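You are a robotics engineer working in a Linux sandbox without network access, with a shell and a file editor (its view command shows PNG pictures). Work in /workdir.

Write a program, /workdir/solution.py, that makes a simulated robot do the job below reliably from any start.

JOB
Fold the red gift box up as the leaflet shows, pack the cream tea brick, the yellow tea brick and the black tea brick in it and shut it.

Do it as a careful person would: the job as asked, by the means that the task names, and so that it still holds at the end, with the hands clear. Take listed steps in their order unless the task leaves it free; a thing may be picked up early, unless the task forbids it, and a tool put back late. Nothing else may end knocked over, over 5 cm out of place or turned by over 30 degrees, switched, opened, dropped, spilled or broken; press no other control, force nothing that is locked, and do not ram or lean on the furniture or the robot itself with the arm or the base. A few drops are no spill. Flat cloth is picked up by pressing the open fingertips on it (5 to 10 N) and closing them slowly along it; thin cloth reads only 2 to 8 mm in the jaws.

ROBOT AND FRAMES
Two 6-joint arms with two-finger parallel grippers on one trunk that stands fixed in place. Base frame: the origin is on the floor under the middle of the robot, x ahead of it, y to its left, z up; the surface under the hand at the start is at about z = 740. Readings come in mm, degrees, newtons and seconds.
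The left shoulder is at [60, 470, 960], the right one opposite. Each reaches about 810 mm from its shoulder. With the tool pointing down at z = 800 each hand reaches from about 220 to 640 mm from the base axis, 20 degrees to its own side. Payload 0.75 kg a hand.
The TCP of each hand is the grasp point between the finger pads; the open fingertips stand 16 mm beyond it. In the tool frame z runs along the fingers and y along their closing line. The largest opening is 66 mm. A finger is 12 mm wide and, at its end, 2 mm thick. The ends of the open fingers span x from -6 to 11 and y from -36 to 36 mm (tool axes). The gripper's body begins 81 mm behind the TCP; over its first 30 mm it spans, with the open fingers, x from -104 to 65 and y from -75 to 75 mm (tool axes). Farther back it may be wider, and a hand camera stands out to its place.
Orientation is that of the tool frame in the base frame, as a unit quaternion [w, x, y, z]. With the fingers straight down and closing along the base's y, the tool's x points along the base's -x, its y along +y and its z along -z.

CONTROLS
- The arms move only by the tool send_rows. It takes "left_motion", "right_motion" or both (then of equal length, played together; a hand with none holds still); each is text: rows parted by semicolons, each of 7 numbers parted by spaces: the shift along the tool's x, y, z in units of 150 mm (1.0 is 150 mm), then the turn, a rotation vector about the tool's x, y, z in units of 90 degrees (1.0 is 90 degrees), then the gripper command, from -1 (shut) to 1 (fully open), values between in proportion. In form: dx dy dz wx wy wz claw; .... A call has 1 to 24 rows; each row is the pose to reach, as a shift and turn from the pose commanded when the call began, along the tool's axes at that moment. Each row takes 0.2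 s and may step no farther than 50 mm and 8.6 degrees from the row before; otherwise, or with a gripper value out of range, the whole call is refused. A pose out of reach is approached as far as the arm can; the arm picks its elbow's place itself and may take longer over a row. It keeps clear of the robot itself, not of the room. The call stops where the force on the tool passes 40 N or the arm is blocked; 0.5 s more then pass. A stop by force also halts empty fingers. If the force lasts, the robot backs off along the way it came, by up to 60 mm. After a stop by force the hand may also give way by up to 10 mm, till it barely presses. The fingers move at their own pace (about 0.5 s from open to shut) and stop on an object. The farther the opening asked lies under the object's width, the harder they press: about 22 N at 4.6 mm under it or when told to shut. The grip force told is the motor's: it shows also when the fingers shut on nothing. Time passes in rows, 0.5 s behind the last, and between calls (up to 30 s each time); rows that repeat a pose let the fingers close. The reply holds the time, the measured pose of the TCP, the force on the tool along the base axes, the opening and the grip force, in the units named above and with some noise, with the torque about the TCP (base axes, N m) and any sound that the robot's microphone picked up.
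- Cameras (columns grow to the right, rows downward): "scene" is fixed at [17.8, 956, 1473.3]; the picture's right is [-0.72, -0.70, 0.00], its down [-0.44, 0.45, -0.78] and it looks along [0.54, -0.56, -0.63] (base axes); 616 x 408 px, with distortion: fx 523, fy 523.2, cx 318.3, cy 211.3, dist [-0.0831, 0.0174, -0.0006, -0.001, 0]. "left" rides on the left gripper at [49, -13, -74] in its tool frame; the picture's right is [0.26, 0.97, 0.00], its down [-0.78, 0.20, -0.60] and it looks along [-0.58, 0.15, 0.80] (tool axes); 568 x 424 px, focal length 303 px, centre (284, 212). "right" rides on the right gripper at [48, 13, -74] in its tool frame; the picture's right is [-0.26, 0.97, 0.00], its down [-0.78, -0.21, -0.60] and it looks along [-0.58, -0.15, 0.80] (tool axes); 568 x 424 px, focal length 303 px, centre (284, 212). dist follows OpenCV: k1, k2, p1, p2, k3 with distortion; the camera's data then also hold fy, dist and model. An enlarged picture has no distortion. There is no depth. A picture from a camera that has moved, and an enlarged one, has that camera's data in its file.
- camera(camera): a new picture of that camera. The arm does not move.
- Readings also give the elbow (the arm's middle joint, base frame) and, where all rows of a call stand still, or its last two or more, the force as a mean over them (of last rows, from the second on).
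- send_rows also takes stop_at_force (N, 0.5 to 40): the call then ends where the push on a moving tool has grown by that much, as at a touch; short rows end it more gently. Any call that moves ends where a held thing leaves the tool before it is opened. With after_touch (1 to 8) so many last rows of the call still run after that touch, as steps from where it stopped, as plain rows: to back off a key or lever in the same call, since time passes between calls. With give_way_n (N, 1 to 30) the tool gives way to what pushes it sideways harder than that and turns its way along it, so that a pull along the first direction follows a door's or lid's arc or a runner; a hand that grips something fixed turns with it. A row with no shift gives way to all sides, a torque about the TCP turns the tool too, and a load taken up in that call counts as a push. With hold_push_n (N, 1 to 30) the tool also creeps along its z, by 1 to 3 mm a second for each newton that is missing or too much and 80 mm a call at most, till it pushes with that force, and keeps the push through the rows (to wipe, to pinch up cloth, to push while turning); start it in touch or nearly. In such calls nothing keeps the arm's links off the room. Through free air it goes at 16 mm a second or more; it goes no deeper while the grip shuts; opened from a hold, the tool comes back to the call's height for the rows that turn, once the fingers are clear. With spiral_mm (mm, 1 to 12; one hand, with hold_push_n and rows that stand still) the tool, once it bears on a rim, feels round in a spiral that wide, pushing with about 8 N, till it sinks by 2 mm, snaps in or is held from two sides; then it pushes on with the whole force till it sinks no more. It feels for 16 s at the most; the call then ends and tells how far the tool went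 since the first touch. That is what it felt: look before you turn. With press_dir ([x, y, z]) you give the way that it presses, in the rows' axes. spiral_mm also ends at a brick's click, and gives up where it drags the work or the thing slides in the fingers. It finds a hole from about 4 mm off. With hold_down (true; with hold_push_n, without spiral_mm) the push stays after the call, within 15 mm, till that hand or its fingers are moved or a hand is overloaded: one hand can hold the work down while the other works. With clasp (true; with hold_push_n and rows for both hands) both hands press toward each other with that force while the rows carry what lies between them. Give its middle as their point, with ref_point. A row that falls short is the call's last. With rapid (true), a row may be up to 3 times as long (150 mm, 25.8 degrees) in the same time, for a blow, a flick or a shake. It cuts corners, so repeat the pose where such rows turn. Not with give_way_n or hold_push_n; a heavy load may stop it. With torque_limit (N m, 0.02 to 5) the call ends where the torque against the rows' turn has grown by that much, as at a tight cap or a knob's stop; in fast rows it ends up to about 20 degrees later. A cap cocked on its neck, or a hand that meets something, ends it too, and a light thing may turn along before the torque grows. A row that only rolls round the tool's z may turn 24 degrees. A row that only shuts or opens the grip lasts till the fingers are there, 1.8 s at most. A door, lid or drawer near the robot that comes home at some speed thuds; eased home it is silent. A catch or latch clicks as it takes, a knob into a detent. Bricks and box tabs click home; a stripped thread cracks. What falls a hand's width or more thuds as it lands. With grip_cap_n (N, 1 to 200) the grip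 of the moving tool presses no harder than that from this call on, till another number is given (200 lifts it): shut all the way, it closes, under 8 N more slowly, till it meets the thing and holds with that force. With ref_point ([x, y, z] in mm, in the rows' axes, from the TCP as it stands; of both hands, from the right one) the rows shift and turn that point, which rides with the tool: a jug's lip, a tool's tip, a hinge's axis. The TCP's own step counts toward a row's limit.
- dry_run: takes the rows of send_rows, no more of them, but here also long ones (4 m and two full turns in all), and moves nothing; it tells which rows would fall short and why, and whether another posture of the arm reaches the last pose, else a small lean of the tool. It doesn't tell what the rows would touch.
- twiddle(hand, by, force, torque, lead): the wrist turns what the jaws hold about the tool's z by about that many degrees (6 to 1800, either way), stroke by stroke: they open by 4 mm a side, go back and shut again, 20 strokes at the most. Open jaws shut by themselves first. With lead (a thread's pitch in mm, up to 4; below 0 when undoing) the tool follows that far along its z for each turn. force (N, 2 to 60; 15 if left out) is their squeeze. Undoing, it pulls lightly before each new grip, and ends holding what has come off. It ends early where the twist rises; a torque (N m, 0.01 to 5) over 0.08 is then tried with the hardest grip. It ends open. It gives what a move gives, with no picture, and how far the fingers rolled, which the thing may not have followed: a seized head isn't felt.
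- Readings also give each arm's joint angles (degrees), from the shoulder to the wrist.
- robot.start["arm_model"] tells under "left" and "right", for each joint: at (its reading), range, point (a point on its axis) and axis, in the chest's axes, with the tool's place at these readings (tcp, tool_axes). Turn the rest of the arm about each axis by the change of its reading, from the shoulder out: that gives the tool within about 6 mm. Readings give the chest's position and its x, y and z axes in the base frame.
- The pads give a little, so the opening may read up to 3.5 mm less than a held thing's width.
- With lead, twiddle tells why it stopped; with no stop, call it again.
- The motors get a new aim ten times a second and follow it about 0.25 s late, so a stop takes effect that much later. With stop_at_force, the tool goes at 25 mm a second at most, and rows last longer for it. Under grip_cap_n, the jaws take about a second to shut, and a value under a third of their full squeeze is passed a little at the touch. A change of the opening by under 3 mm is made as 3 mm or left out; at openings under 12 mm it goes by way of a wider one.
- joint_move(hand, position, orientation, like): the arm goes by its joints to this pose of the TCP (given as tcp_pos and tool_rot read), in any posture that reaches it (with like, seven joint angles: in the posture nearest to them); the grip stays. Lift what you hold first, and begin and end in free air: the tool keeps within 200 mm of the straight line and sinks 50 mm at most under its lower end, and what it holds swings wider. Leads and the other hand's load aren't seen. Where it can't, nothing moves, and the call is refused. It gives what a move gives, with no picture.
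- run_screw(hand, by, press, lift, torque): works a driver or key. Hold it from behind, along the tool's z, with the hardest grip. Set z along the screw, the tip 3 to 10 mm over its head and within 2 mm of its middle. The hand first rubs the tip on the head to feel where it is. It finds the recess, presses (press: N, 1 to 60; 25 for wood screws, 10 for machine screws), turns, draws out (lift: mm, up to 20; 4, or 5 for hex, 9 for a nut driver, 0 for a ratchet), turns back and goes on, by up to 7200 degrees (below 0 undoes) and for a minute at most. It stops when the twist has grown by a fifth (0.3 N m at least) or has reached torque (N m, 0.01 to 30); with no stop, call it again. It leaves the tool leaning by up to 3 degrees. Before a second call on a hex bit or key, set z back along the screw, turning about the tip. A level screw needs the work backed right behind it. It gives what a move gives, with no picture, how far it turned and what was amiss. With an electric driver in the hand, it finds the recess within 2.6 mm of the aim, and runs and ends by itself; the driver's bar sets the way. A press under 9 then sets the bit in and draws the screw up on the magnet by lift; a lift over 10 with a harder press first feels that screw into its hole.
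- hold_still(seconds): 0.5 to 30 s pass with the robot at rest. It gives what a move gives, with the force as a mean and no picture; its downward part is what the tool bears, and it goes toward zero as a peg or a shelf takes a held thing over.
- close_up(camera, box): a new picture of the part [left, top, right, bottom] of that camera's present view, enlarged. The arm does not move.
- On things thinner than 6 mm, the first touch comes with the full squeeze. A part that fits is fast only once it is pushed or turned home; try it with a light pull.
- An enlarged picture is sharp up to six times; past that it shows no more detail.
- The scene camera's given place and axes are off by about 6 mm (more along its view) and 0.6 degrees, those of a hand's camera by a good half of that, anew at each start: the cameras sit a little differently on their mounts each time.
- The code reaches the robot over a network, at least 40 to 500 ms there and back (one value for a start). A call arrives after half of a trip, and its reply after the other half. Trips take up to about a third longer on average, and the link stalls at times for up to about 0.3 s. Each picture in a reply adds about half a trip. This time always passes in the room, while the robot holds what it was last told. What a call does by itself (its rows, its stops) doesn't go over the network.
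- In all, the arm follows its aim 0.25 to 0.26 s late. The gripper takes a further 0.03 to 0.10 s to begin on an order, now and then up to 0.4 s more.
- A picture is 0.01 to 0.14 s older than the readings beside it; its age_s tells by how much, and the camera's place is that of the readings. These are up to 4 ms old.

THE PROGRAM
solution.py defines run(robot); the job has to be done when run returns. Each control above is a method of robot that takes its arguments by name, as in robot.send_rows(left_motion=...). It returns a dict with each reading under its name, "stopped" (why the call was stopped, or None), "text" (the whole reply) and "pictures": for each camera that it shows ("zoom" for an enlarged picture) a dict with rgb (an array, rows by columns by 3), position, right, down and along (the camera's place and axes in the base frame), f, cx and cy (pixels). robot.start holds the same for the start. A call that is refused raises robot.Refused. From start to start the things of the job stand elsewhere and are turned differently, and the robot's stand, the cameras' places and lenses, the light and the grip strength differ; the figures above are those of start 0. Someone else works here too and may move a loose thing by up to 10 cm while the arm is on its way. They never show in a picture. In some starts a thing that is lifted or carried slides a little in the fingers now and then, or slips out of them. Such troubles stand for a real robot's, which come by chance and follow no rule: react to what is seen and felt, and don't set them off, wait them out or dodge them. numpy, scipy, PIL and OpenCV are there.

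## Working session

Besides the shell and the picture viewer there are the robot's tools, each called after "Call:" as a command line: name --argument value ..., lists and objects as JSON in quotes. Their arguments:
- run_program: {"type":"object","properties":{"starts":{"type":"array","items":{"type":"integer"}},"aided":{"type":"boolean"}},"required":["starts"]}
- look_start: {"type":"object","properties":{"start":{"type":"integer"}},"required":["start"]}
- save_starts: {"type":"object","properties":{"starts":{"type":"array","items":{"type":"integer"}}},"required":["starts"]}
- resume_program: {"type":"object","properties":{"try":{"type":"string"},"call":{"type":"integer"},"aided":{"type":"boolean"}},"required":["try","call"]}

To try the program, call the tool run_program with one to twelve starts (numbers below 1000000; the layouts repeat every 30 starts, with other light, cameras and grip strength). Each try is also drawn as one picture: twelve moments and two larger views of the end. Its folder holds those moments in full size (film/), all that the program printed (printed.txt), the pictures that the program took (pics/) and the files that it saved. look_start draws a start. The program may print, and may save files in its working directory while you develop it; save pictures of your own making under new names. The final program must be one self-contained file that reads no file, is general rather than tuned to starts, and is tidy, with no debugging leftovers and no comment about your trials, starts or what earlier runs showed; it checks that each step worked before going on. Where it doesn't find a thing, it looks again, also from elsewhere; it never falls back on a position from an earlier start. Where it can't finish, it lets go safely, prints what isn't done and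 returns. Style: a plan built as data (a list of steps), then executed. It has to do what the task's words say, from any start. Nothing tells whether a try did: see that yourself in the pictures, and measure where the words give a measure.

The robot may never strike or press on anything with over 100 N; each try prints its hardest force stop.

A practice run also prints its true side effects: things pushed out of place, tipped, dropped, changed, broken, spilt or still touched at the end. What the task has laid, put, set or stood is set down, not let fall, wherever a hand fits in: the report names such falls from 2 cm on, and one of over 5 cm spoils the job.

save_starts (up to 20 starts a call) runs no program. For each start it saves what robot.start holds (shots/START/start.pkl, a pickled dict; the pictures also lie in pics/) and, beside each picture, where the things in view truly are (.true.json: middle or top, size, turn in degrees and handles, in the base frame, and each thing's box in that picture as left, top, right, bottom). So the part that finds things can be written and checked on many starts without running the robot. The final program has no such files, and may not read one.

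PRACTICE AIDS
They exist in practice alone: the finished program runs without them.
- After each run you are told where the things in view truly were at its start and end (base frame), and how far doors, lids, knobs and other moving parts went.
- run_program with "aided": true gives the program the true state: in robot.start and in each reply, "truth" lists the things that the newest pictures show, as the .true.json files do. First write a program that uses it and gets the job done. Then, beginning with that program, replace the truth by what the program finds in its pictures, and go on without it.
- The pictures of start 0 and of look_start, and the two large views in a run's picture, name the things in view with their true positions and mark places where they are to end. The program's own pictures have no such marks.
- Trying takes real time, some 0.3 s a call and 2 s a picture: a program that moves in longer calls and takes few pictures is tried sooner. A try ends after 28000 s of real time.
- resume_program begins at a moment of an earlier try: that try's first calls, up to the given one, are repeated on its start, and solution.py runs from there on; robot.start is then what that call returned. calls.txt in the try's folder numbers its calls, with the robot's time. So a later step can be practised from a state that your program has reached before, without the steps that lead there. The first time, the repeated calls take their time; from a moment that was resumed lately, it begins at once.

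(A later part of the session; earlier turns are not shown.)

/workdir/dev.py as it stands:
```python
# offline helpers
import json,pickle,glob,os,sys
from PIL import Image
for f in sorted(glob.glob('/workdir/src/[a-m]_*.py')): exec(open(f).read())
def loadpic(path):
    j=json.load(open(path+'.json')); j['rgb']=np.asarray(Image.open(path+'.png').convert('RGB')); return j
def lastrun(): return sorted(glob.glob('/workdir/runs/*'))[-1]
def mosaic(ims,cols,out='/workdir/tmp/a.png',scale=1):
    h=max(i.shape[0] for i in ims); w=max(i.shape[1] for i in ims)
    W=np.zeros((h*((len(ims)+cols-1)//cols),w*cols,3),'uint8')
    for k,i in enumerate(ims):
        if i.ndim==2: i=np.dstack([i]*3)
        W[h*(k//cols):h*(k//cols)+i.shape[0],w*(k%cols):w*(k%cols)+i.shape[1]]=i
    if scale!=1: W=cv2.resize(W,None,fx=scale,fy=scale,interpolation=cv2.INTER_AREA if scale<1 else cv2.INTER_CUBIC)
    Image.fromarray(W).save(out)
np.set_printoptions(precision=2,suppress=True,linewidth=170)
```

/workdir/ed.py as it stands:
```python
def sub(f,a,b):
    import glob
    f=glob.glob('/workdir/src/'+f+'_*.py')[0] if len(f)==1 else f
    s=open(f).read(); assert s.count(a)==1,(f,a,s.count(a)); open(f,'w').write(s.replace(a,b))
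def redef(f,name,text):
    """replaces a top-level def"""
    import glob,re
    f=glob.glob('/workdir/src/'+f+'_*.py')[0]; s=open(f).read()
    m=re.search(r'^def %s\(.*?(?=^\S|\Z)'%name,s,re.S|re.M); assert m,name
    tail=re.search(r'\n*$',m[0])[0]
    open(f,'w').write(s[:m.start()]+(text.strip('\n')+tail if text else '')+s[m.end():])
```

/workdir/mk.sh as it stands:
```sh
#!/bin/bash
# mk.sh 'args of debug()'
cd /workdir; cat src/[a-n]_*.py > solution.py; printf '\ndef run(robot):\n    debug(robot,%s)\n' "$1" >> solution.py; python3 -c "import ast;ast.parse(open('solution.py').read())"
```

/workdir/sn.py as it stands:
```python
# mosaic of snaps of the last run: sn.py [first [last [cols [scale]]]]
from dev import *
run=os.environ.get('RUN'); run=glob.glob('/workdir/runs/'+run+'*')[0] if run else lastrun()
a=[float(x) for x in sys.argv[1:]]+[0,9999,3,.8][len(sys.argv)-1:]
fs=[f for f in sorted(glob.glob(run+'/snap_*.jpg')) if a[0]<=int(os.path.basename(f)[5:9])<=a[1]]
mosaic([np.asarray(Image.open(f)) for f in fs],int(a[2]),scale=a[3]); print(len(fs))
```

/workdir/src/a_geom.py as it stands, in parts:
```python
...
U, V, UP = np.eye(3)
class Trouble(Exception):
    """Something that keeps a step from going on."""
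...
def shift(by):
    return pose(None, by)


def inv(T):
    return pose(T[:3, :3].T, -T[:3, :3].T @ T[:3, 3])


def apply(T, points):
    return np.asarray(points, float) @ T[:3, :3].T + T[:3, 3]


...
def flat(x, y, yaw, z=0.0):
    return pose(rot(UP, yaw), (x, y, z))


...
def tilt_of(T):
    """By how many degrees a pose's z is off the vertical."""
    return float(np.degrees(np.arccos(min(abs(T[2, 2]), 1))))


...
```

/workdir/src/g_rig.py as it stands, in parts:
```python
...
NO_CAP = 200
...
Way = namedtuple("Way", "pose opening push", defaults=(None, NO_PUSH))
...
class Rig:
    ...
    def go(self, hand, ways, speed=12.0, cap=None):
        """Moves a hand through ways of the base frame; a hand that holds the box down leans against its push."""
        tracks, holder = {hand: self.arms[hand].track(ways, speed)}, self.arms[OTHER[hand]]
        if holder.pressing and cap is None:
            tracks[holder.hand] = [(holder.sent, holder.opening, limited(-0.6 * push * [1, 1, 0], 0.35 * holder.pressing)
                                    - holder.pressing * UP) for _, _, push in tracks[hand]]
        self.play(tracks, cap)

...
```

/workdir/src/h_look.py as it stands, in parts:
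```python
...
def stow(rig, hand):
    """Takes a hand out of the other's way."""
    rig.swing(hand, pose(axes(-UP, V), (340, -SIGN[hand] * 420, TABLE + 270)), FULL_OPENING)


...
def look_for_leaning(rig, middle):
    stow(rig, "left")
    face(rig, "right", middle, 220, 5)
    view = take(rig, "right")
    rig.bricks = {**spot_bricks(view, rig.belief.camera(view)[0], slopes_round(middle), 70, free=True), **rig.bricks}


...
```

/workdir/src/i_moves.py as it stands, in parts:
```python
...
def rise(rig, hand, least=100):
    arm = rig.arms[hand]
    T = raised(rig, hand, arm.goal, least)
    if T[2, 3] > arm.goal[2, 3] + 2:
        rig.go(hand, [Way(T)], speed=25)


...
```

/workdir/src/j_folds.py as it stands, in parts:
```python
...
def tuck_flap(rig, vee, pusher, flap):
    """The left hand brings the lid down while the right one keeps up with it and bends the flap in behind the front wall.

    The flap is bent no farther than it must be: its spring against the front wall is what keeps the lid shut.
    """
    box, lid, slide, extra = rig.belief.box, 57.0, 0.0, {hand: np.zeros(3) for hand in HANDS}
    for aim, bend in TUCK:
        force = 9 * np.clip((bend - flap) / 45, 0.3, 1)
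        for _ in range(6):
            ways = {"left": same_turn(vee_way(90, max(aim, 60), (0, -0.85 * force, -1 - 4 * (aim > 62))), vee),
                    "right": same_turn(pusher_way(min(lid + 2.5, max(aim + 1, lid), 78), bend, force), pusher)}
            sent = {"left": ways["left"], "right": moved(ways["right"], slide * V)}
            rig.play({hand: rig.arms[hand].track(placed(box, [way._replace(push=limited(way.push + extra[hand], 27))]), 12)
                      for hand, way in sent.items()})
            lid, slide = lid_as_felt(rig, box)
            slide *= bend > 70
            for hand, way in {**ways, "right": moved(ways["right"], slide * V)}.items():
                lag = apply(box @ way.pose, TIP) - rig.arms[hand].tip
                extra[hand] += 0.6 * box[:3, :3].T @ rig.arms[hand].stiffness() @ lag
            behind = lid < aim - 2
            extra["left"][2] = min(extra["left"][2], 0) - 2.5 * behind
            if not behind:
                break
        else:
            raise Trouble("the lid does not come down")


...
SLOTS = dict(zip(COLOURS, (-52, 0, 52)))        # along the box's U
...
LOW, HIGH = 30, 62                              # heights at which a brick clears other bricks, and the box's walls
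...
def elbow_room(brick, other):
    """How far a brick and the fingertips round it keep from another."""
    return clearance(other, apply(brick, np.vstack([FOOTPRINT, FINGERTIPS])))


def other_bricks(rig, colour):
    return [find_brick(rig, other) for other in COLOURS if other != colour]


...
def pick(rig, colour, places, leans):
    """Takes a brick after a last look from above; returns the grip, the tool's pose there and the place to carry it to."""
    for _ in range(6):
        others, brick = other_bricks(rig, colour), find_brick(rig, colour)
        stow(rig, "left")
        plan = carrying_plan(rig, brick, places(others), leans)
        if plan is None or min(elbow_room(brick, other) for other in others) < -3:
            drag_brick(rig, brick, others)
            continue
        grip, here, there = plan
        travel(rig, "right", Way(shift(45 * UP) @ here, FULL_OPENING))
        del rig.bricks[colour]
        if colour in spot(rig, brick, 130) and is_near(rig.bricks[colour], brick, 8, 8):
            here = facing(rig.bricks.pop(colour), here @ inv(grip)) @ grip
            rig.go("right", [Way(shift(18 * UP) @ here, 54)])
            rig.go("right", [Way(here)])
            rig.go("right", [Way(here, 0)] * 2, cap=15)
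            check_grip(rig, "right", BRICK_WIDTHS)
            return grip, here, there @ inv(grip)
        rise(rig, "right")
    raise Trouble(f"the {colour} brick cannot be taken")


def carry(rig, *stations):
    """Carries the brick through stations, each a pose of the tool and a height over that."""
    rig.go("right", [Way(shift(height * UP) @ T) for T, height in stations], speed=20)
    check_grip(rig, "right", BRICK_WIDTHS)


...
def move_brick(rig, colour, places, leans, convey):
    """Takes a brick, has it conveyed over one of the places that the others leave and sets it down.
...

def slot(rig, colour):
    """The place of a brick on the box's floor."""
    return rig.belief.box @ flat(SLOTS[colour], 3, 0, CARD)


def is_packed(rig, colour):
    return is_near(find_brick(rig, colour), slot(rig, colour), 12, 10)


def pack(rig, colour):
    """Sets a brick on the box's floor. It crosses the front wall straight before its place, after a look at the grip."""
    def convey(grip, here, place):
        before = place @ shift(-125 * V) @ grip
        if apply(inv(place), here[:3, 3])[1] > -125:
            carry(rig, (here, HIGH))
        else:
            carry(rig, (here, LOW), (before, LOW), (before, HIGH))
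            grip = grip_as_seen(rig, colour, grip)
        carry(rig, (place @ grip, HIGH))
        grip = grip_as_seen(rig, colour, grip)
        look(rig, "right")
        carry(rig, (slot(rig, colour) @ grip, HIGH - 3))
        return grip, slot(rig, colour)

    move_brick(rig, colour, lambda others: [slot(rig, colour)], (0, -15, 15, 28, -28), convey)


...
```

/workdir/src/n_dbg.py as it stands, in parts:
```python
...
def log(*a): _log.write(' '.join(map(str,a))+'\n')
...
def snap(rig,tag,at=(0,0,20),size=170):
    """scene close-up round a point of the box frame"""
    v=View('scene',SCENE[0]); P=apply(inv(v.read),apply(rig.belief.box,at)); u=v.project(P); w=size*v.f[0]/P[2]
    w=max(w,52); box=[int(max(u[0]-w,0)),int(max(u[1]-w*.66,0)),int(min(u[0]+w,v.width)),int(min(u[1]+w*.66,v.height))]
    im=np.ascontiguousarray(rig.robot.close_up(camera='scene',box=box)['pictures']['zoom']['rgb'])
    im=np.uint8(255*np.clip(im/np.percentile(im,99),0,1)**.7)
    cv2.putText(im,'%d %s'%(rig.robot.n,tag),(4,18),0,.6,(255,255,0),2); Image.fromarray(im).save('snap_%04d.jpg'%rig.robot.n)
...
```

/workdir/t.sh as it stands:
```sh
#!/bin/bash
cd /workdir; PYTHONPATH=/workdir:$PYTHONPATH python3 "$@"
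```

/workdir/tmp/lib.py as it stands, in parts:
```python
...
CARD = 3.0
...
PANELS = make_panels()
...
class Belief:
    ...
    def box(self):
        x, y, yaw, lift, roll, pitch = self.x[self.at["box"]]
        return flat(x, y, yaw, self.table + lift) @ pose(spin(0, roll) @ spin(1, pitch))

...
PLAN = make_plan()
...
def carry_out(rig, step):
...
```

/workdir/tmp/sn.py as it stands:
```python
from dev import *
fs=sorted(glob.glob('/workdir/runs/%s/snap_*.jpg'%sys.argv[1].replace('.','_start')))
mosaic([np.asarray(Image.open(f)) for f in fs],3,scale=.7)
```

```bash
cd /workdir && cat > tmp/e3.py <<'EOF'
from ed import *
sub('j','''def other_bricks(rig, colour):''','''def is_hemmed_in(brick, others):
    return tilt_of(brick) < 10 and min(elbow_room(brick, other) for other in others) < -3


def is_on_floor(rig, brick):
    return bool(np.all(np.abs(apply(inv(rig.belief.box), brick[:3, 3]))[:2] < PANELS["floor"].outline.max(0)))


def other_bricks(rig, colour):''')
sub('j','''        if plan is None or min(elbow_room(brick, other) for other in others) < -3:''',
'''        if plan is None or is_hemmed_in(brick, others) and not is_on_floor(rig, brick):''')
redef('j','slot','''def slot(rig, colour):
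    """The place of a brick on the box's floor, moved aside as far as its neighbours call for."""
    places = [rig.belief.box @ flat(SLOTS[colour] + aside, 3, 0, CARD) for aside in (0, 4, -4, 8, -8, 12, -12)]
    others = [brick for name, brick in rig.bricks.items() if name != colour]
    return max(places, key=lambda place: min([-2] + [elbow_room(place, other) for other in others]))
''')
sub('j','''    move_brick(rig, colour, lambda others: [slot(rig, colour)], (0, -15, 15, 28, -28), convey)''',
'''    if not (is_packed(rig, colour) and is_hemmed_in(rig.bricks[colour], other_bricks(rig, colour))):
        move_brick(rig, colour, lambda others: [slot(rig, colour)], (0, -15, 15, 28, -28), convey)''')
EOF
./t.sh tmp/e3.py; cat > src/m_exp.py <<'EOF'
def spill(rig,cases):
  for colour,u,v,z,yaw,ks in cases:
    grip,here,place=pick(rig,colour,lambda o:[slot(rig,colour)],(0,))
    T=rig.belief.box@flat(u,v,yaw,z)@grip
    carry(rig,(here,HIGH),(T,HIGH-z),(T,0))
    rig.go("right",[Way(T,50)]*3,cap=NO_CAP); rig.bricks.clear(); rig.misses.clear()
    rig.go("right",[Way(shift(60*UP)@T)]); rise(rig,"right"); stow(rig,'right'); snap(rig,'spilt %s'%[u,v,z],(0,-30,20),150)
    log('spilt',u,v,z,[(b['centre'],b['yaw'],b['tilt']) for b in rig.robot.bricks])
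    for k in ks:
        rig.robot.tr.write('== %d %s\n'%(k,PLAN[k].what)); ok=carry_out(rig,PLAN[k])
        log(k,ok,rig.robot.n,rig.robot.clock,[(b['centre'],b['yaw'],b['tilt']) for b in rig.robot.bricks]); snap(rig,str(k),(0,-30,20),150)
    if not ok: break
EOF
./mk.sh 'ck=("127.1003",928),stop=24,tries=3,after=lambda rig:spill(rig,[("yellow",-12,0,24,0,[24]),("yellow",9,0,10,0,[25]),("black",52,18,20,0,[25,26])])'
```

```text
(no output)
```

Call:
resume_program --try "127_start1003" --call 928 --aided true

```text
start 1003: the program ran to its end; ended at 1997 s after 274 calls; force stops 0; side effects: none; picture: runs/130_start1003/film.png
truly, at the start (base frame, mm): red gift box middle [295.0, 214.0, 741.0], turned 11.0 degrees; tea brick middle [382.0, -250.0, 749.0], turned -97.0 degrees; red gift box inside top [295.0, 216.0, 743.0], turned 11.0 degrees; tea brick middle [337.0, -158.0, 749.0], turned -96.0 degrees; tea brick middle [402.0, 14.0, 749.0], turned 14.0 degrees; red gift box right side middle [417.0, 238.0, 741.0], turned to 0.0 degrees (shut 90.0, open 0.0); red gift box right front ear middle [433.0, 152.0, 741.0], turned to -0.0 degrees (shut 90.0, open 0.0); red gift box front wall middle [311.0, 132.0, 741.0], turned to -0.0 degrees (shut 90.0, open 0.0); red gift box wall top middle [316.0, 106.0, 741.0], turned to -0.0 degrees (shut 90.0, open 0.0); red gift box right back ear middle [401.0, 320.0, 741.0], turned to 0.0 degrees (shut 90.0, open 0.0); red gift box back wall middle [280.0, 297.0, 741.0], turned to -0.0 degrees (shut 90.0, open 0.0); red gift box inner wall middle [321.0, 81.0, 741.0], turned to -0.0 degrees (shut 90.0, open 0.0); red gift box right lid wing middle [376.0, 399.0, 741.0], turned to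 0.0 degrees (shut 90.0, open 0.0); red gift box left side middle [173.0, 191.0, 741.0], turned to 0.0 degrees (shut 90.0, open 0.0); red gift box lid middle [265.0, 375.0, 741.0], turned to -0.0 degrees (shut 90.0, open 0.0); red gift box left front ear middle [190.0, 106.0, 741.0], turned to -0.0 degrees (shut 90.0, open 0.0)
truly, at the end (base frame, mm): red gift box middle [408.0, -71.0, 741.0], turned 2.0 degrees; tea brick middle [356.0, -70.0, 752.0], turned -177.0 degrees; red gift box inside top [408.0, -69.0, 743.0], turned 2.0 degrees; tea brick middle [398.0, -74.0, 761.0], turned -177.0 degrees; tea brick middle [336.0, -279.0, 749.0], turned 0.0 degrees; red gift box lid flap middle [402.0, 86.0, 877.0], turned to 56.2 degrees (shut 90.0, open 0.0); red gift box wall top middle [410.0, -129.0, 787.0], turned to 88.4 degrees (shut 90.0, open 0.0); red gift box lid middle [403.0, 60.0, 814.0], turned to 18.1 degrees (shut 90.0, open 0.0); red gift box left lid wing middle [307.0, 45.0, 826.0], turned to 90.3 degrees (shut 90.0, open 0.0); red gift box inner wall middle [409.0, -125.0, 765.0], turned to 90.7 degrees (shut 90.0, open 0.0); red gift box right lid wing middle [500.0, 51.0, 826.0], turned to 93.5 degrees (shut 90.0, open 0.0); red gift box front wall middle [410.0, -133.0, 764.0], turned to 89.3 degrees (shut 90.0, open 0.0); red gift box left front ear middle [337.0, -131.0, 764.0], turned to 89.6 degrees (shut 90.0, open 0.0); red gift box left back ear middle [330.0, -20.0, 764.0], turned to 100.6 degrees (shut 90.0, open 0.0); red gift box left side middle [306.0, -74.0, 764.0], turned to 90.3 degrees (shut 90.0, open 0.0); red gift box right back ear middle [482.0, -15.0, 764.0], turned to 100.6 degrees (shut 90.0, open 0.0)
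truly, parts that move: red gift box right side turns from 90 (shut) to 0 (open) degrees: 0 at the start, 0 to 90.9 on the way, 90.9 at the end; red gift box right front ear turns from 90 (shut) to 0 (open) degrees: -0 at the start, -0 to -0 on the way, -0 at the end; red gift box front wall turns from 90 (shut) to 0 (open) degrees: -0 at the start, -0 to 89.3 on the way, 89.3 at the end; red gift box wall top turns from 90 (shut) to 0 (open) degrees: -0 at the start, -0 to 88.4 on the way, 88.4 at the end; red gift box right back ear turns from 90 (shut) to 0 (open) degrees: 0 at the start, 0 to 100.6 on the way, 100.6 at the end; red gift box back wall turns from 90 (shut) to 0 (open) degrees: -0 at the start, -0 to 36.4 on the way, 36.4 at the end; red gift box inner wall turns from 90 (shut) to 0 (open) degrees: -0 at the start, -0 to 90.7 on the way, 90.7 at the end; red gift box right lid wing turns from 90 (shut) to 0 (open) degrees: 0 at the start, 0 to 93.5 on the way, 93.5 at the end
pack the yellow brick: the yellow brick cannot be taken
pack the yellow brick: the yellow brick cannot be taken
pack the yellow brick: the yellow brick cannot be taken
```

```bash
cd /workdir; cat runs/130_start1003/log.txt | cut -c1-250; ./t.sh tmp/sn.py 130.1003; grep -v "allows\|stow" runs/130_start1003/trace.txt | cut -c1-190 | sed -n 12,50p
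```

```text
spilt -12 0 24 [([356.0, -70.0, 752.0], -177.0, 0), ([398.0, -74.0, 761.0], -177.0, 27), ([336.0, -279.0, 749.0], 0.0, 0)]
!! pack the yellow brick: the yellow brick cannot be taken
!! pack the yellow brick: the yellow brick cannot be taken
!! pack the yellow brick: the yellow brick cannot be taken
24 False 1201 1997.3 [([356.0, -70.0, 752.0], -177.0, 0), ([398.0, -74.0, 761.0], -177.0, 27), ([336.0, -279.0, 749.0], 0.0, 0)]
942 1549s snap<spill<<lambda> | 
== 24 pack the yellow brick
945 1553s send<swing<face r[-42 -96 210] lag[1 2 -0] w66.1 F[-11 -10 -4 0] | 
946 1553s spot<look_over<find_brick | 
   spot yellow [403. -68.] err [  5.    6.  -12.7] -4 tilt 0(27); cream [354. -68.] err [-2.5  2.5 -3.7] -1 tilt 0(0)
949 1556s send<swing<face r[-41 -95 211] lag[0 1 -1] w66.1 F[-9 -9 -3 0] | 
950 1556s spot<look_over<find_brick | 
   spot cream [354. -68.] err [-2.5  2.  -3.7] -1 tilt 0(0); yellow [403. -69.] err [  5.    5.  -12.7] -5 tilt 0(27)
953 1561s send<swing<face r[60 -57 216] lag[1 1 0] w66.1 F[-20 -17 -7 0] | 
954 1561s spot<look_over<find_brick | 
   spot 
957 1567s send<swing<face r[-56 -224 210] lag[-1 0 -0] w66.1 F[11 8 1 0] | 
958 1567s spot<look_over<find_brick | 
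   spot black [ 334. -278.] err [-2.5  1.5 -0.7] 0 tilt 0(0)
961 1574s send<swing<travel r[-2 -8 207] lag[0 7 1] w66.1 F[-13 -17 -7 0] | 
962 1575s send<swing<travel r[-4 -2 206] lag[1 1 3] w66.1 F[-14 -16 -7 0] | 
963 1578s send<travel<pick r[-2 0 51] lag[-1 -1 -0] w66.1 F[3 3 3 0] | 
964 1578s spot<pick<move_brick | 
   spot cream [352. -69.] err [-3.5  0.8 -3.7] -1 tilt 0(0)
965 1580s send<rise<pick r[-4 -1 206] lag[2 1 3] w66.1 F[-2 -2 -6 0] | 
968 1586s send<swing<face r[-28 -66 209] lag[-13 -28 1] w66.1 F[13 14 3 0] | 
969 1588s send<swing<face r[-41 -94 209] lag[0 0 0] w66.1 F[11 11 2 0] | 
970 1588s spot<look_over<find_brick | 
   spot cream [353. -68.] err [-3.   2.  -3.7] 1 tilt 0(0); yellow [403. -69.] err [  5.    5.  -12.7] -5 tilt 0(27)
973 1595s send<swing<travel r[-11 -23 208] lag[8 22 1] w66.1 F[-12 -15 -5 0] | 
974 1597s send<swing<travel r[-3 -2 207] lag[1 1 2] w66.1 F[-14 -15 -5 0] | 
975 1600s send<travel<pick r[-3 0 51] lag[1 -1 0] w66.1 F[3 3 4 0] | 
976 1600s spot<pick<move_brick | 
   spot cream [352. -69.] err [-3.5  0.8 -3.7] -1 tilt 0(0)
977 1602s send<rise<pick r[-4 -1 207] lag[2 0 2] w66.1 F[-3 -2 -7 0] | 
980 1608s send<swing<face r[-28 -65 211] lag[-14 -29 -1] w66.1 F[13 13 3 0] | 
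981 1610s send<swing<face r[-40 -94 209] lag[-1 0 1] w66.1 F[12 13 2 0] | 
982 1610s spot<look_over<find_brick | 
   spot cream [354. -68.] err [-2.5  1.5 -3.7] -1 tilt 0(0); yellow [403. -69.] err [  5.    5.  -12.7] -4 tilt 0(27)
985 1617s send<swing<travel r[-13 -28 209] lag[11 28 -0] w66.1 F[-13 -14 -5 0] | 
986 1620s send<swing<travel r[-2 -1 206] lag[0 1 2] w66.1 F[-14 -17 -6 0] | 
987 1622s send<travel<pick r[-3 -1 51] lag[0 0 0] w66.1 F[3 3 5 0] | 
988 1622s spot<pick<move_brick | 
   spot cream [352. -69.] err [-3.5  1.4 -3.7] -1 tilt 0(0)
```

View /workdir/tmp/a.png

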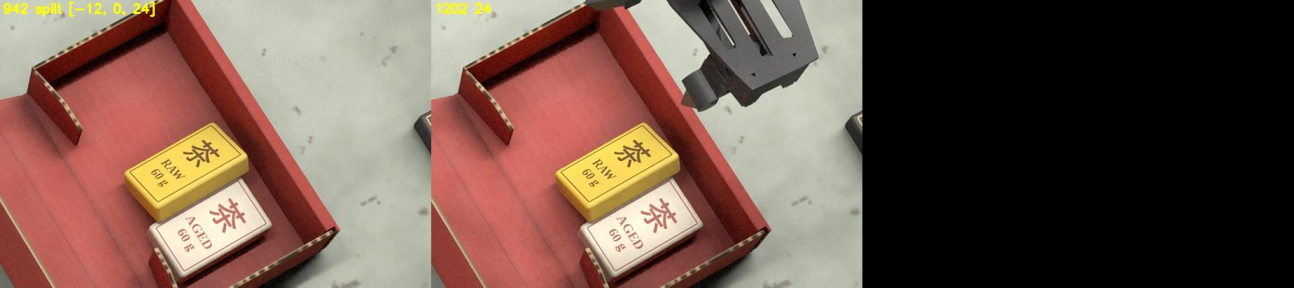

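```bash
cd /workdir && cat > tmp/e4.py <<'EOF'
from ed import *
sub('j','''    for _ in range(6):
        others, brick = other_bricks''','''    for count in range(6):
        others, brick = other_bricks''')
sub('j','''[Way(shift(18 * UP) @ here, 54)]''','''[Way(shift(18 * brick[:3, 2]) @ here, 54)]''')
sub('j','''        rise(rig, "right")
    raise Trouble(f"the {colour} brick cannot be taken")''','''        rise(rig, "right")
        if count and colour not in rig.bricks:
            look_for_leaning(rig, brick[:3, 3])
    raise Trouble(f"the {colour} brick cannot be taken")''')
EOF
./t.sh tmp/e4.py; ./mk.sh 'ck=("127.1003",928),stop=24,tries=3,after=lambda rig:spill(rig,[("yellow",-12,0,24,0,[24]),("yellow",9,0,10,0,[25]),("black",52,18,20,0,[25,26])])'
```

```text
(no output)
```

Call:
resume_program --try "127_start1003" --call 928 --aided true

```text
start 1003: the program ran to its end; ended at 1720 s after 140 calls; force stops 0; side effects: none; picture: runs/131_start1003/film.png
truly, at the start (base frame, mm): red gift box middle [295.0, 214.0, 741.0], turned 11.0 degrees; tea brick middle [382.0, -250.0, 749.0], turned -97.0 degrees; red gift box inside top [295.0, 216.0, 743.0], turned 11.0 degrees; tea brick middle [337.0, -158.0, 749.0], turned -96.0 degrees; tea brick middle [402.0, 14.0, 749.0], turned 14.0 degrees; red gift box right side middle [417.0, 238.0, 741.0], turned to 0.0 degrees (shut 90.0, open 0.0); red gift box right front ear middle [433.0, 152.0, 741.0], turned to -0.0 degrees (shut 90.0, open 0.0); red gift box front wall middle [311.0, 132.0, 741.0], turned to -0.0 degrees (shut 90.0, open 0.0); red gift box wall top middle [316.0, 106.0, 741.0], turned to -0.0 degrees (shut 90.0, open 0.0); red gift box right back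 ear middle [401.0, 320.0, 741.0], turned to 0.0 degrees (shut 90.0, open 0.0); red gift box back wall middle [280.0, 297.0, 741.0], turned to -0.0 degrees (shut 90.0, open 0.0); red gift box inner wall middle [321.0, 81.0, 741.0], turned to -0.0 degrees (shut 90.0, open 0.0); red gift box right lid wing middle [376.0, 399.0, 741.0], turned to 0.0 degrees (shut 90.0, open 0.0); red gift box left side middle [173.0, 191.0, 741.0], turned to 0.0 degrees (shut 90.0, open 0.0); red gift box lid middle [265.0, 375.0, 741.0], turned to -0.0 degrees (shut 90.0, open 0.0); red gift box left front ear middle [190.0, 106.0, 741.0], turned to -0.0 degrees (shut 90.0, open 0.0)
truly, at the end (base frame, mm): red gift box middle [412.0, -69.0, 741.0], turned 1.0 degrees; tea brick middle [356.0, -69.0, 752.0], turned 180.0 degrees; red gift box inside top [412.0, -68.0, 743.0], turned 1.0 degrees; tea brick middle [403.0, -71.0, 752.0], turned -177.0 degrees; tea brick middle [462.0, -64.0, 752.0], turned 1.0 degrees; red gift box wall top middle [413.0, -128.0, 787.0], turned to 88.4 degrees (shut 90.0, open 0.0); red gift box inner wall middle [413.0, -124.0, 765.0], turned to 90.7 degrees (shut 90.0, open 0.0); red gift box front wall middle [413.0, -131.0, 764.0], turned to 89.3 degrees (shut 90.0, open 0.0); red gift box left front ear middle [340.0, -129.0, 764.0], turned to 89.6 degrees (shut 90.0, open 0.0); red gift box left side middle [310.0, -71.0, 764.0], turned to 90.3 degrees (shut 90.0, open 0.0); red gift box left back ear middle [334.0, -17.0, 764.0], turned to 100.5 degrees (shut 90.0, open 0.0); red gift box right side middle [513.0, -67.0, 764.0], turned to 89.0 degrees (shut 90.0, open 0.0); red gift box back wall middle [410.0, 10.0, 755.0], turned to 36.4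 degrees (shut 90.0, open 0.0); red gift box right back ear middle [487.0, -9.0, 764.0], turned to 87.6 degrees (shut 90.0, open 0.0); red gift box lid middle [409.0, 61.0, 814.0], turned to 18.0 degrees (shut 90.0, open 0.0); red gift box left lid wing middle [312.0, 48.0, 826.0], turned to 90.2 degrees (shut 90.0, open 0.0)
truly, parts that move: red gift box right side turns from 90 (shut) to 0 (open) degrees: 0 at the start, 0 to 90.9 on the way, 89 at the end; red gift box right front ear turns from 90 (shut) to 0 (open) degrees: -0 at the start, -0 to 89.6 on the way, 89.6 at the end; red gift box front wall turns from 90 (shut) to 0 (open) degrees: -0 at the start, -0 to 89.4 on the way, 89.3 at the end; red gift box wall top turns from 90 (shut) to 0 (open) degrees: -0 at the start, -0 to 88.4 on the way, 88.4 at the end; red gift box right back ear turns from 90 (shut) to 0 (open) degrees: 0 at the start, 0 to 100.6 on the way, 87.6 at the end; red gift box back wall turns from 90 (shut) to 0 (open) degrees: -0 at the start, -0 to 36.4 on the way, 36.4 at the end; red gift box inner wall turns from 90 (shut) to 0 (open) degrees: -0 at the start, -0 to 90.7 on the way, 90.7 at the end; red gift box right lid wing turns from 90 (shut) to 0 (open) degrees: 0 at the start, 0 to 93.5 on the way, 93.5 at the end
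```

```bash
cd /workdir; cat runs/131_start1003/log.txt | cut -c1-250; ./t.sh tmp/sn.py 131.1003; grep -v "allows\|stow" runs/131_start1003/trace.txt | cut -c1-190 | sed -n 38,130p | grep -v "look_over\|face"
```

```text
spilt -12 0 24 [([356.0, -70.0, 752.0], -177.0, 0), ([407.0, -73.0, 752.0], -180.0, 0), ([336.0, -279.0, 749.0], 0.0, 0)]
24 True 976 1592.9 [([352.0, -71.0, 752.0], -179.0, 0), ([408.0, -70.0, 752.0], -178.0, 0), ([336.0, -279.0, 749.0], 0.0, 0)]
spilt 9 0 10 [([352.0, -71.0, 752.0], -179.0, 0), ([416.0, -71.0, 752.0], -179.0, 0), ([336.0, -279.0, 749.0], 0.0, 0)]
25 True 1023 1659.1 [([356.0, -69.0, 752.0], 180.0, 0), ([410.0, -70.0, 752.0], -179.0, 0), ([469.0, -63.0, 752.0], 0.0, 0)]
spilt 52 18 20 [([356.0, -69.0, 752.0], 180.0, 0), ([411.0, -69.0, 752.0], -179.0, 0), ([458.0, -48.0, 752.0], -1.0, 0)]
25 True 1061 1711.2 [([356.0, -69.0, 752.0], 180.0, 0), ([403.0, -71.0, 752.0], -177.0, 0), ([462.0, -64.0, 752.0], 1.0, 0)]
26 True 1067 1719.3 [([356.0, -69.0, 752.0], 180.0, 0), ([403.0, -71.0, 752.0], -177.0, 0), ([462.0, -64.0, 752.0], 1.0, 0)]
   look r 42/46 [-0.2  0.8  0.5] d0.002
971 1586s send<carry<convey r[1 1 68] lag[0 -1 0] w43.4 F[7 8 0 16] | 
972 1588s send<lower<move_brick r[1 -1 7] lag[0 1 2] w43.4 F[3 4 3 16] | 
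973 1589s send<let_loose<move_brick r[1 -1 6] lag[0 2 3] w51.3 F[-2 -3 2 0] | x=407
974 1591s send<let_loose<move_brick r[1 -2 62] lag[0 2 2] w66.1 F[-2 -3 -7 0] | 
975 1591s spot<let_loose<move_brick | 
   spot yellow [406. -68.] err [-2.5  1.6 -0.7] -1 tilt 0(0); cream [350. -69.] err [-2.5  1.9 -0.6] -1 tilt 0(0)
976 1593s send<rise<let_loose r[ 1 -1 209] lag[0 2 -1] w66.1 F[-2 -3 -7 0] | 
977 1593s snap<spill<<lambda> | 
980 1595s send<swing<travel r[ 1 -2 209] lag[-1 2 -0] w66.1 F[15 17 4 0] | 
981 1598s send<travel<pick r[2 1 54] lag[-2 0 -0] w66.1 F[3 3 4 0] | 
982 1598s spot<pick<spill | 
   spot yellow [406. -68.] err [-2.5  2.1 -0.7] -0 tilt 0(0)
983 1600s send<pick<spill r[0 -1 25] lag[0 2 2] w53.6 F[0 0 4 0] | 
984 1601s send<pick<spill r[0 0 8] lag[0 1 1] w53.6 F[2 2 4 0] | 
985 1602s send<pick<spill r[0 0 7] lag[0 1 2] w43.4 F[2 1 5 13] | 
986 1605s send<carry<spill r[8 -1 16] lag[1 1 -0] w43.4 F[3 4 4 13] | 
987 1606s send<spill<<lambda> r[9 -1 16] lag[0 1 0] w50.4 F[1 1 0 0] | 
988 1608s send<spill<<lambda> r[8 -2 74] lag[1 2 2] w50.4 F[-2 -3 -7 0] | 
989 1610s send<rise<spill r[ 8 -2 207] lag[1 2 1] w50.4 F[-2 -2 -7 0] | 
991 1614s snap<spill<<lambda> | 
== 25 pack the black brick
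   spot yellow [415. -68.] err [-1.   3.  -3.7] -1 tilt 0(0); cream [350. -68.] err [-2.   3.5 -3.7] -1 tilt 0(0)
   spot yellow [414. -68.] err [-2.   2.5 -3.7] 0 tilt 0(0)
   spot black [ 334. -276.] err [-2.5  2.5 -0.7] 0 tilt 0(0)
1006 1636s send<swing<travel r[-75 -208 208] lag[-3 2 1] w66.1 F[10 7 1 0] | 
1007 1638s send<swing<travel r[-79 -206 208] lag[0 0 1] w66.1 F[11 7 2 0] | 
1008 1640s send<travel<pick r[-80 -205 52] lag[1 0 -1] w66.1 F[2 1 4 0] | 
1009 1640s spot<pick<move_brick | 
   spot black [ 334. -276.] err [-2.5  3.  -0.7] -1 tilt 0(0)
1010 1642s send<pick<move_brick r[-79 -204 24] lag[0 -1 0] w54.5 F[3 1 5 0] | 
1011 1643s send<pick<move_brick r[-78 -204 6] lag[0 -1 -0] w54.5 F[3 1 5 0] | 
1012 1645s send<pick<move_brick r[-79 -204 5] lag[1 -1 1] w43.4 F[0 0 4 13] | 
1013 1648s send<carry<convey r[ 58 -125 68] lag[2 3 3] w43.4 F[-3 -1 -7 12] | 
1014 1648s grip_as_seen<convey<move_brick | 
   spot black [ 466. -195.] err [-3.7  0.3 -4.6] 1 tilt 3(0)
1015 1651s send<carry<convey r[59 5 68] lag[2 2 3] w43.4 F[-18 -17 0 13] | 
1016 1651s grip_as_seen<convey<move_brick | 
   spot black [464. -66.] err [-3.4  0.2 -4.9] 0 tilt 4(0)
1017 1651s take_of_box<look<convey | 
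   look r 17/21 [0.5 0.2 0.1] d0.003
1018 1653s send<carry<convey r[58 5 63] lag[3 2 5] w43.4 F[-15 -13 0 13] | 
1019 1654s send<lower<move_brick r[60 7 9] lag[1 0 0] w43.4 F[6 6 7 12] | x=408
1020 1655s send<let_loose<move_brick r[59 7 6] lag[2 -1 3] w51.3 F[0 1 4 0] | rs=89 x=412 y=-69 yaw=1
1021 1657s send<let_loose<move_brick r[59 7 62] lag[2 -1 2] w66.1 F[-3 -3 -7 0] | 
1022 1657s spot<let_loose<move_brick | rfe=90
   spot black [466. -62.] err [-3.2  1.5 -0.7] -0 tilt 0(0); yellow [408. -68.] err [-2.   1.7 -0.7] -0 tilt 0(0)
1023 1659s send<rise<let_loose r[58 7 206] lag[3 -1 3] w66.1 F[-18 -17 -6 0] | 
1024 1659s snap<spill<<lambda> | 
1027 1662s send<swing<travel r[58 7 207] lag[2 -1 1] w66.1 F[-10 -9 -3 0] | 
1028 1664s send<travel<pick r[59 7 54] lag[1 -1 0] w66.1 F[5 5 5 0] | 
1029 1664s spot<pick<spill | 
   spot black [466. -61.] err [-3.2  2.  -0.7] -0 tilt 0(0); cream [354. -67.] err [-1.7  2.  -0.6] -0 tilt 0(0)
1030 1666s send<pick<spill r[60 7 27] lag[1 -1 0] w53.6 F[4 5 3 0] | 
1031 1667s send<pick<spill r[59 7 9] lag[1 -1 0] w53.5 F[4 6 5 0] | 
1032 1668s send<pick<spill r[59 6 7] lag[1 0 2] w43.4 F[-17 -15 4 12] | 
1033 1671s send<carry<spill r[51 18 25] lag[1 0 1] w43.6 F[3 4 2 13] | rbe=88
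1034 1672s send<spill<<lambda> r[51 19 24] lag[1 -1 2] w50.4 F[-9 -9 -1 0] | 
1035 1674s send<spill<<lambda> r[50 17 84] lag[2 1 2] w50.4 F[-3 -2 -6 0] | 
1036 1676s send<rise<spill r[50 18 203] lag[2 0 6] w50.4 F[-12 -12 -7 0] | 
1038 1680s snap<spill<<lambda> | 
== 25 pack the black brick
   spot black [456. -44.] err [-2.   3.5 -3.7] 0 tilt 0(0); yellow [408. -67.] err [-2.5  2.  -3.7] -1 tilt 0(0); cream [353. -66.] err [-3.   3.  -3.7] 0 tilt 0(0)
1045 1691s send<swing<travel r[29 -6 213] lag[22 29 -4] w66.1 F[-17 -18 -7 0] | 
1046 1694s send<swing<travel r[51 21 207] lag[0 2 2] w66.1 F[-18 -19 -7 0] | 
1047 1696s send<travel<pick r[50 23 49] lag[1 0 2] w66.1 F[5 4 4 0] | 
1048 1696s spot<pick<move_brick | 
   spot black [455. -47.] err [-3.   1.  -3.7] 0 tilt 0(0); yellow [407. -69.] err [-3.9 -0.1 -3.7] -1 tilt 0(0)
1049 1698s send<pick<move_brick r[50 21 23] lag[0 0 1] w54.4 F[5 5 4 0] | 
1050 1699s send<pick<move_brick r[54 21 20] lag[-4 -1 -14] w54.5 F[-1 -2 19 0] | 
1051 1701s send<pick<move_brick r[57 20 13] lag[-7 0 -7] w43.4 F[-7 -8 10 16] | rbe=88
1052 1702s send<carry<convey r[51 18 64] lag[-1 2 4] w43.4 F[-1 -1 -7 16] | 
1053 1703s send<carry<convey r[56 3 69] lag[0 0 2] w43.4 F[19 19 -2 15] | 
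1054 1703s grip_as_seen<convey<move_brick | 
   spot black [460. -66.] err [-3.   0.6 -4.2] 0 tilt 3(1)
1055 1703s take_of_box<look<convey | 
   look r 8/18 [ 0.3 -1.2 -0.4] d0.012
1056 1705s send<carry<convey r[53 4 66] lag[0 1 2] w43.4 F[20 18 -3 16] | 
1057 1706s send<lower<move_brick r[54 6 11] lag[-1 -1 -2] w43.7 F[11 11 13 16] | 
1058 1707s send<let_loose<move_brick r[53 4 5] lag[0 0 4] w50.6 F[-3 -4 2 0] | 
1059 1709s send<let_loose<move_brick r[52 4 61] lag[2 1 3] w66.1 F[-4 -3 -5 0] | 
1060 1709s spot<let_loose<move_brick | 
   spot black [459. -61.] err [-3.2  2.7 -0.7] -0 tilt 0(0); yellow [401. -69.] err [-2.5  2.  -0.7] -1 tilt 0(0)
1061 1711s send<rise<let_loose r[52 5 208] lag[1 -1 1] w66.1 F[-18 -18 -7 0] | 
1062 1711s snap<spill<<lambda> | 
```

View /workdir/tmp/a.png

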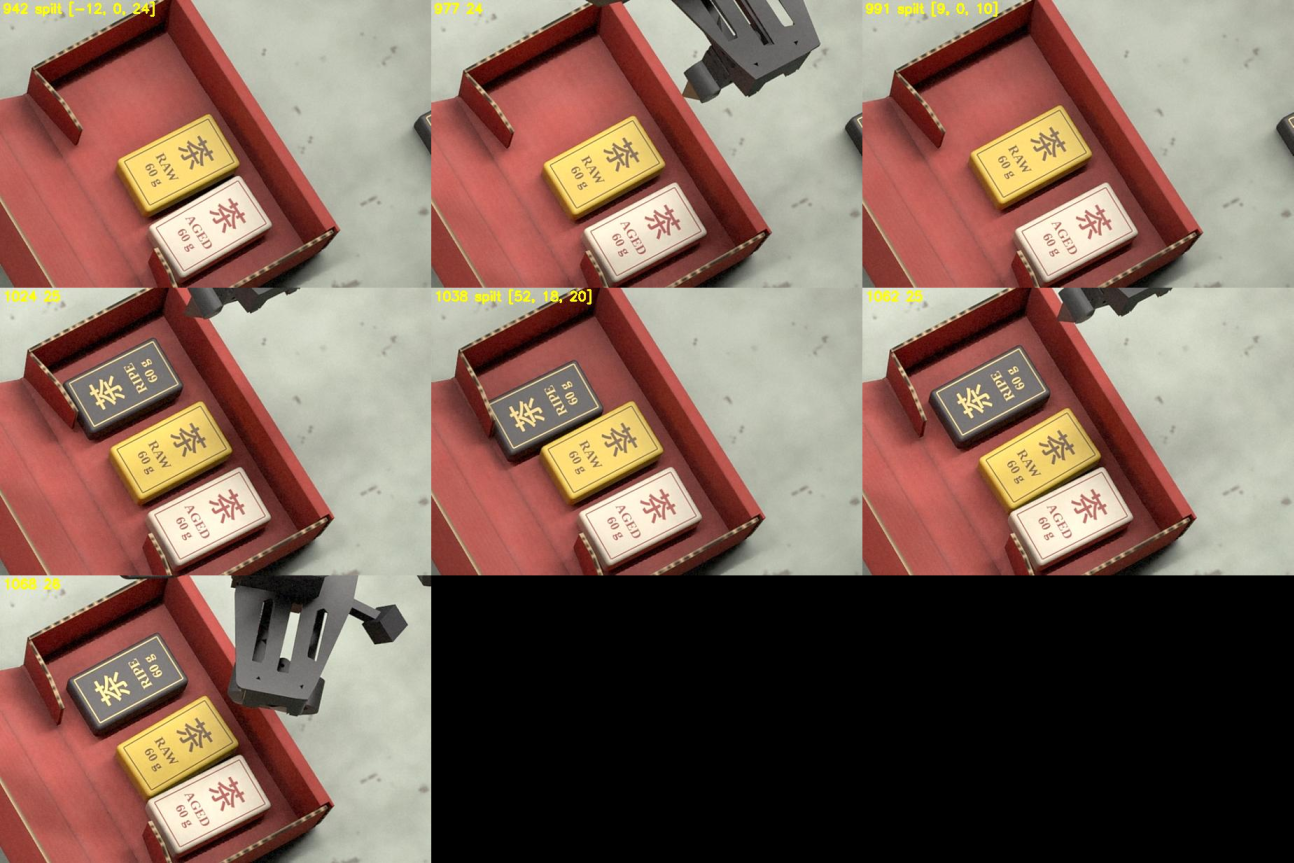

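```bash
cd /workdir && cat > tmp/e5.py <<'EOF'
from ed import *
sub('j','(0, 4, -4, 8, -8, 12, -12)','(0, 4, -4, 8, -8)')
EOF
./t.sh tmp/e5.py; ./mk.sh 'ck=("127.1003",928),stop=24,tries=3,after=lambda rig:spill(rig,[("yellow",-20,0,23,0,[24]),("yellow",-45,0,24,0,[24])])'
```

```text
(no output)
```

Call:
resume_program --try "127_start1003" --call 928 --aided true

```text
start 1003: the program ran to its end; ended at 1587 s after 39 calls; force stops 0; side effects: brick tea is still touched; picture: runs/132_start1003/film.png
truly, at the start (base frame, mm): red gift box middle [295.0, 214.0, 741.0], turned 11.0 degrees; tea brick middle [382.0, -250.0, 749.0], turned -97.0 degrees; red gift box inside top [295.0, 216.0, 743.0], turned 11.0 degrees; tea brick middle [337.0, -158.0, 749.0], turned -96.0 degrees; tea brick middle [402.0, 14.0, 749.0], turned 14.0 degrees; red gift box right side middle [417.0, 238.0, 741.0], turned to 0.0 degrees (shut 90.0, open 0.0); red gift box right front ear middle [433.0, 152.0, 741.0], turned to -0.0 degrees (shut 90.0, open 0.0); red gift box front wall middle [311.0, 132.0, 741.0], turned to -0.0 degrees (shut 90.0, open 0.0); red gift box wall top middle [316.0, 106.0, 741.0], turned to -0.0 degrees (shut 90.0, open 0.0); red gift box right back ear middle [401.0, 320.0, 741.0], turned to 0.0 degrees (shut 90.0, open 0.0); red gift box back wall middle [280.0, 297.0, 741.0], turned to -0.0 degrees (shut 90.0, open 0.0); red gift box inner wall middle [321.0, 81.0, 741.0], turned to -0.0 degrees (shut 90.0, open 0.0); red gift box right lid wing middle [376.0, 399.0, 741.0], turned to 0.0 degrees (shut 90.0, open 0.0); red gift box left side middle [173.0, 191.0, 741.0], turned to 0.0 degrees (shut 90.0, open 0.0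); red gift box lid middle [265.0, 375.0, 741.0], turned to -0.0 degrees (shut 90.0, open 0.0); red gift box left front ear middle [190.0, 106.0, 741.0], turned to -0.0 degrees (shut 90.0, open 0.0)
truly, at the end (base frame, mm): red gift box middle [410.0, -69.0, 741.0], turned 2.0 degrees; tea brick middle [362.0, -66.0, 752.0], turned -177.0 degrees; red gift box inside top [410.0, -67.0, 743.0], turned 2.0 degrees; tea brick middle [415.0, -71.0, 752.0], turned -178.0 degrees; tea brick middle [336.0, -279.0, 749.0], turned 0.0 degrees; red gift box inner wall middle [412.0, -123.0, 765.0], turned to 90.7 degrees (shut 90.0, open 0.0); red gift box wall top middle [412.0, -127.0, 787.0], turned to 88.4 degrees (shut 90.0, open 0.0); red gift box front wall middle [412.0, -130.0, 764.0], turned to 89.3 degrees (shut 90.0, open 0.0); red gift box left front ear middle [339.0, -129.0, 764.0], turned to 89.6 degrees (shut 90.0, open 0.0); red gift box back wall middle [407.0, 11.0, 755.0], turned to 36.3 degrees (shut 90.0, open 0.0); red gift box left back ear middle [332.0, -18.0, 764.0], turned to 100.6 degrees (shut 90.0, open 0.0); red gift box left side middle [309.0, -72.0, 764.0], turned to 90.3 degrees (shut 90.0, open 0.0); red gift box right back ear middle [484.0, -12.0, 763.0], turned to 100.6 degrees (shut 90.0, open 0.0); red gift box right side middle [511.0, -65.0, 764.0], turned to 90.9 degrees (shut 90.0, open 0.0); red gift box lid middle [406.0, 62.0, 814.0], turned to 18.0 degrees (shut 90.0, open 0.0); red gift box left lid wing middle [309.0, 47.0, 826.0], turned to 90.2 degrees (shut 90.0, open 0.0)
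truly, parts that move: red gift box right side turns from 90 (shut) to 0 (open) degrees: 0 at the start, 0 to 90.9 on the way, 90.9 at the end; red gift box right front ear turns from 90 (shut) to 0 (open) degrees: -0 at the start, -0 to -0 on the way, -0 at the end; red gift box front wall turns from 90 (shut) to 0 (open) degrees: -0 at the start, -0 to 89.3 on the way, 89.3 at the end; red gift box wall top turns from 90 (shut) to 0 (open) degrees: -0 at the start, -0 to 88.4 on the way, 88.4 at the end; red gift box right back ear turns from 90 (shut) to 0 (open) degrees: 0 at the start, 0 to 100.6 on the way, 100.6 at the end; red gift box back wall turns from 90 (shut) to 0 (open) degrees: -0 at the start, -0 to 36.4 on the way, 36.3 at the end; red gift box inner wall turns from 90 (shut) to 0 (open) degrees: -0 at the start, -0 to 90.7 on the way, 90.7 at the end; red gift box right lid wing turns from 90 (shut) to 0 (open) degrees: 0 at the start, 0 to 93.5 on the way, 93.5 at the end
```

```bash
cd /workdir; cat runs/132_start1003/log.txt | cut -c1-250; grep -v "allows\|stow" runs/132_start1003/trace.txt | cut -c1-190 | tail -32
```

```text
spilt -20 0 23 [([356.0, -70.0, 752.0], -177.0, 0), ([402.0, -74.0, 752.0], -177.0, 0), ([336.0, -279.0, 749.0], 0.0, 0)]
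24 True 958 1568.0 [([356.0, -70.0, 752.0], -177.0, 0), ([402.0, -74.0, 752.0], -177.0, 0), ([336.0, -279.0, 749.0], 0.0, 0)]
r: after(rig)
              ~~~~~^^^^^
  File "solution.py", line 2550, in <lambda>
    debug(robot,ck=("127.1003",928),stop=24,tries=3,after=lambda rig:spill(rig,[("yellow",-20,0,23,0,[24]),("yellow",-45,0,24,0,[24])]))
                                                                     ~~~~~^^^^^^^^^^^^^^^^^^^^^^^^^^^^^^^^^^^^^^^^^^^^^^^^^^^^^^^^^^^^^
  File "solution.py", line 2403, in spill
    grip,here,place=pick(rig,colour,lambda o:[slot(rig,colour)],(0,))
                    ~~~~^^^^^^^^^^^^^^^^^^^^^^^^^^^^^^^^^^^^^^^^^^^^^
  File "solution.py", line 2146, in pick
    check_grip(rig, "right", BRICK_WIDTHS)
    ~~~~~~~~~~^^^^^^^^^^^^^^^^^^^^^^^^^^^^
  File "solution.py", line 1506, in check_grip
    raise Trouble(f"the {hand} hand does not hold what it should (opening {rig.arms[hand].width:.0f} mm)")
<run_path>.Trouble: the right hand does not hold what it should (opening 25 mm)

932 1531s send<travel<pick r[ 4 -211 52] lag[-1 1 -1] w66.1 F[4 1 6 0] | 
933 1531s spot<pick<spill | 
   spot yellow [ 413. -278.] err [-3.   1.9 -0.6] -1 tilt 0(0); black [ 334. -277.] err [-2.   2.2 -0.6] -1 tilt 0(0)
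934 1534s send<pick<spill r[ 3 -210 24] lag[-1 0 1] w54.0 F[4 2 5 0] | 
935 1534s send<pick<spill r[ 2 -210 6] lag[-1 0 0] w54.0 F[4 1 4 0] | 
936 1536s send<pick<spill r[ 1 -209 4] lag[0 -1 2] w43.4 F[-4 -2 4 13] | 
937 1540s send<carry<spill r[-20 -3 28] lag[0 3 1] w43.4 F[0 0 3 12] | 
938 1542s send<spill<<lambda> r[-19 -1 28] lag[-1 1 1] w50.4 F[4 4 4 0] | 
939 1543s send<spill<<lambda> r[-20 -1 87] lag[0 1 2] w50.4 F[-1 -3 -6 0] | 
940 1545s send<rise<spill r[-20 0 207] lag[0 0 2] w50.4 F[-2 -3 -7 0] | 
942 1549s snap<spill<<lambda> | 
== 24 pack the yellow brick
945 1553s send<swing<face r[-42 -96 210] lag[0 2 -0] w66.1 F[-11 -12 -5 0] | 
946 1553s spot<look_over<find_brick | 
   spot yellow [400. -72.] err [-2.   2.  -3.7] 0 tilt 0(0); cream [354. -68.] err [-2.5  2.  -3.7] -1 tilt 0(0)
949 1557s send<swing<face r[-41 -95 211] lag[0 1 -1] w66.1 F[-9 -8 -3 0] | 
950 1557s spot<look_over<find_brick | 
   spot yellow [400. -72.] err [-1.5  2.  -3.7] -1 tilt 0(0); cream [354. -68.] err [-2.5  2.  -3.7] -1 tilt 0(0)
953 1562s send<swing<face r[60 -56 216] lag[2 0 1] w66.1 F[-20 -15 -6 0] | 
954 1562s spot<look_over<find_brick | 
   spot 
957 1568s send<swing<face r[-56 -224 210] lag[-1 -1 0] w66.1 F[11 7 2 0] | 
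958 1568s spot<look_over<find_brick | 
   spot black [ 334. -278.] err [-2.5  1.5 -0.7] 0 tilt 0(0)
959 1568s snap<spill<<lambda> | 
962 1575s send<swing<travel r[-7 -6 206] lag[2 2 2] w66.1 F[-13 -16 -4 0] | 
963 1578s send<travel<pick r[-6 -4 50] lag[1 0 1] w66.1 F[4 2 4 0] | 
964 1578s spot<pick<spill | 
   spot yellow [400. -74.] err [-2.4  0.5 -3.7] -1 tilt 0(0); cream [352. -69.] err [-3.6  0.8 -3.7] -1 tilt 0(0)
965 1580s send<pick<spill r[-6 -4 24] lag[0 -1 0] w54.0 F[3 5 4 0] | 
966 1581s send<pick<spill r[-5 -3 20] lag[-1 -2 -14] w54.7 F[-3 -4 21 2] | y=-70
967 1586s send<pick<spill r[-2 -1 19] lag[-4 -4 -13] w25.2 F[-2 -2 17 13] | x=410 y=-69
```

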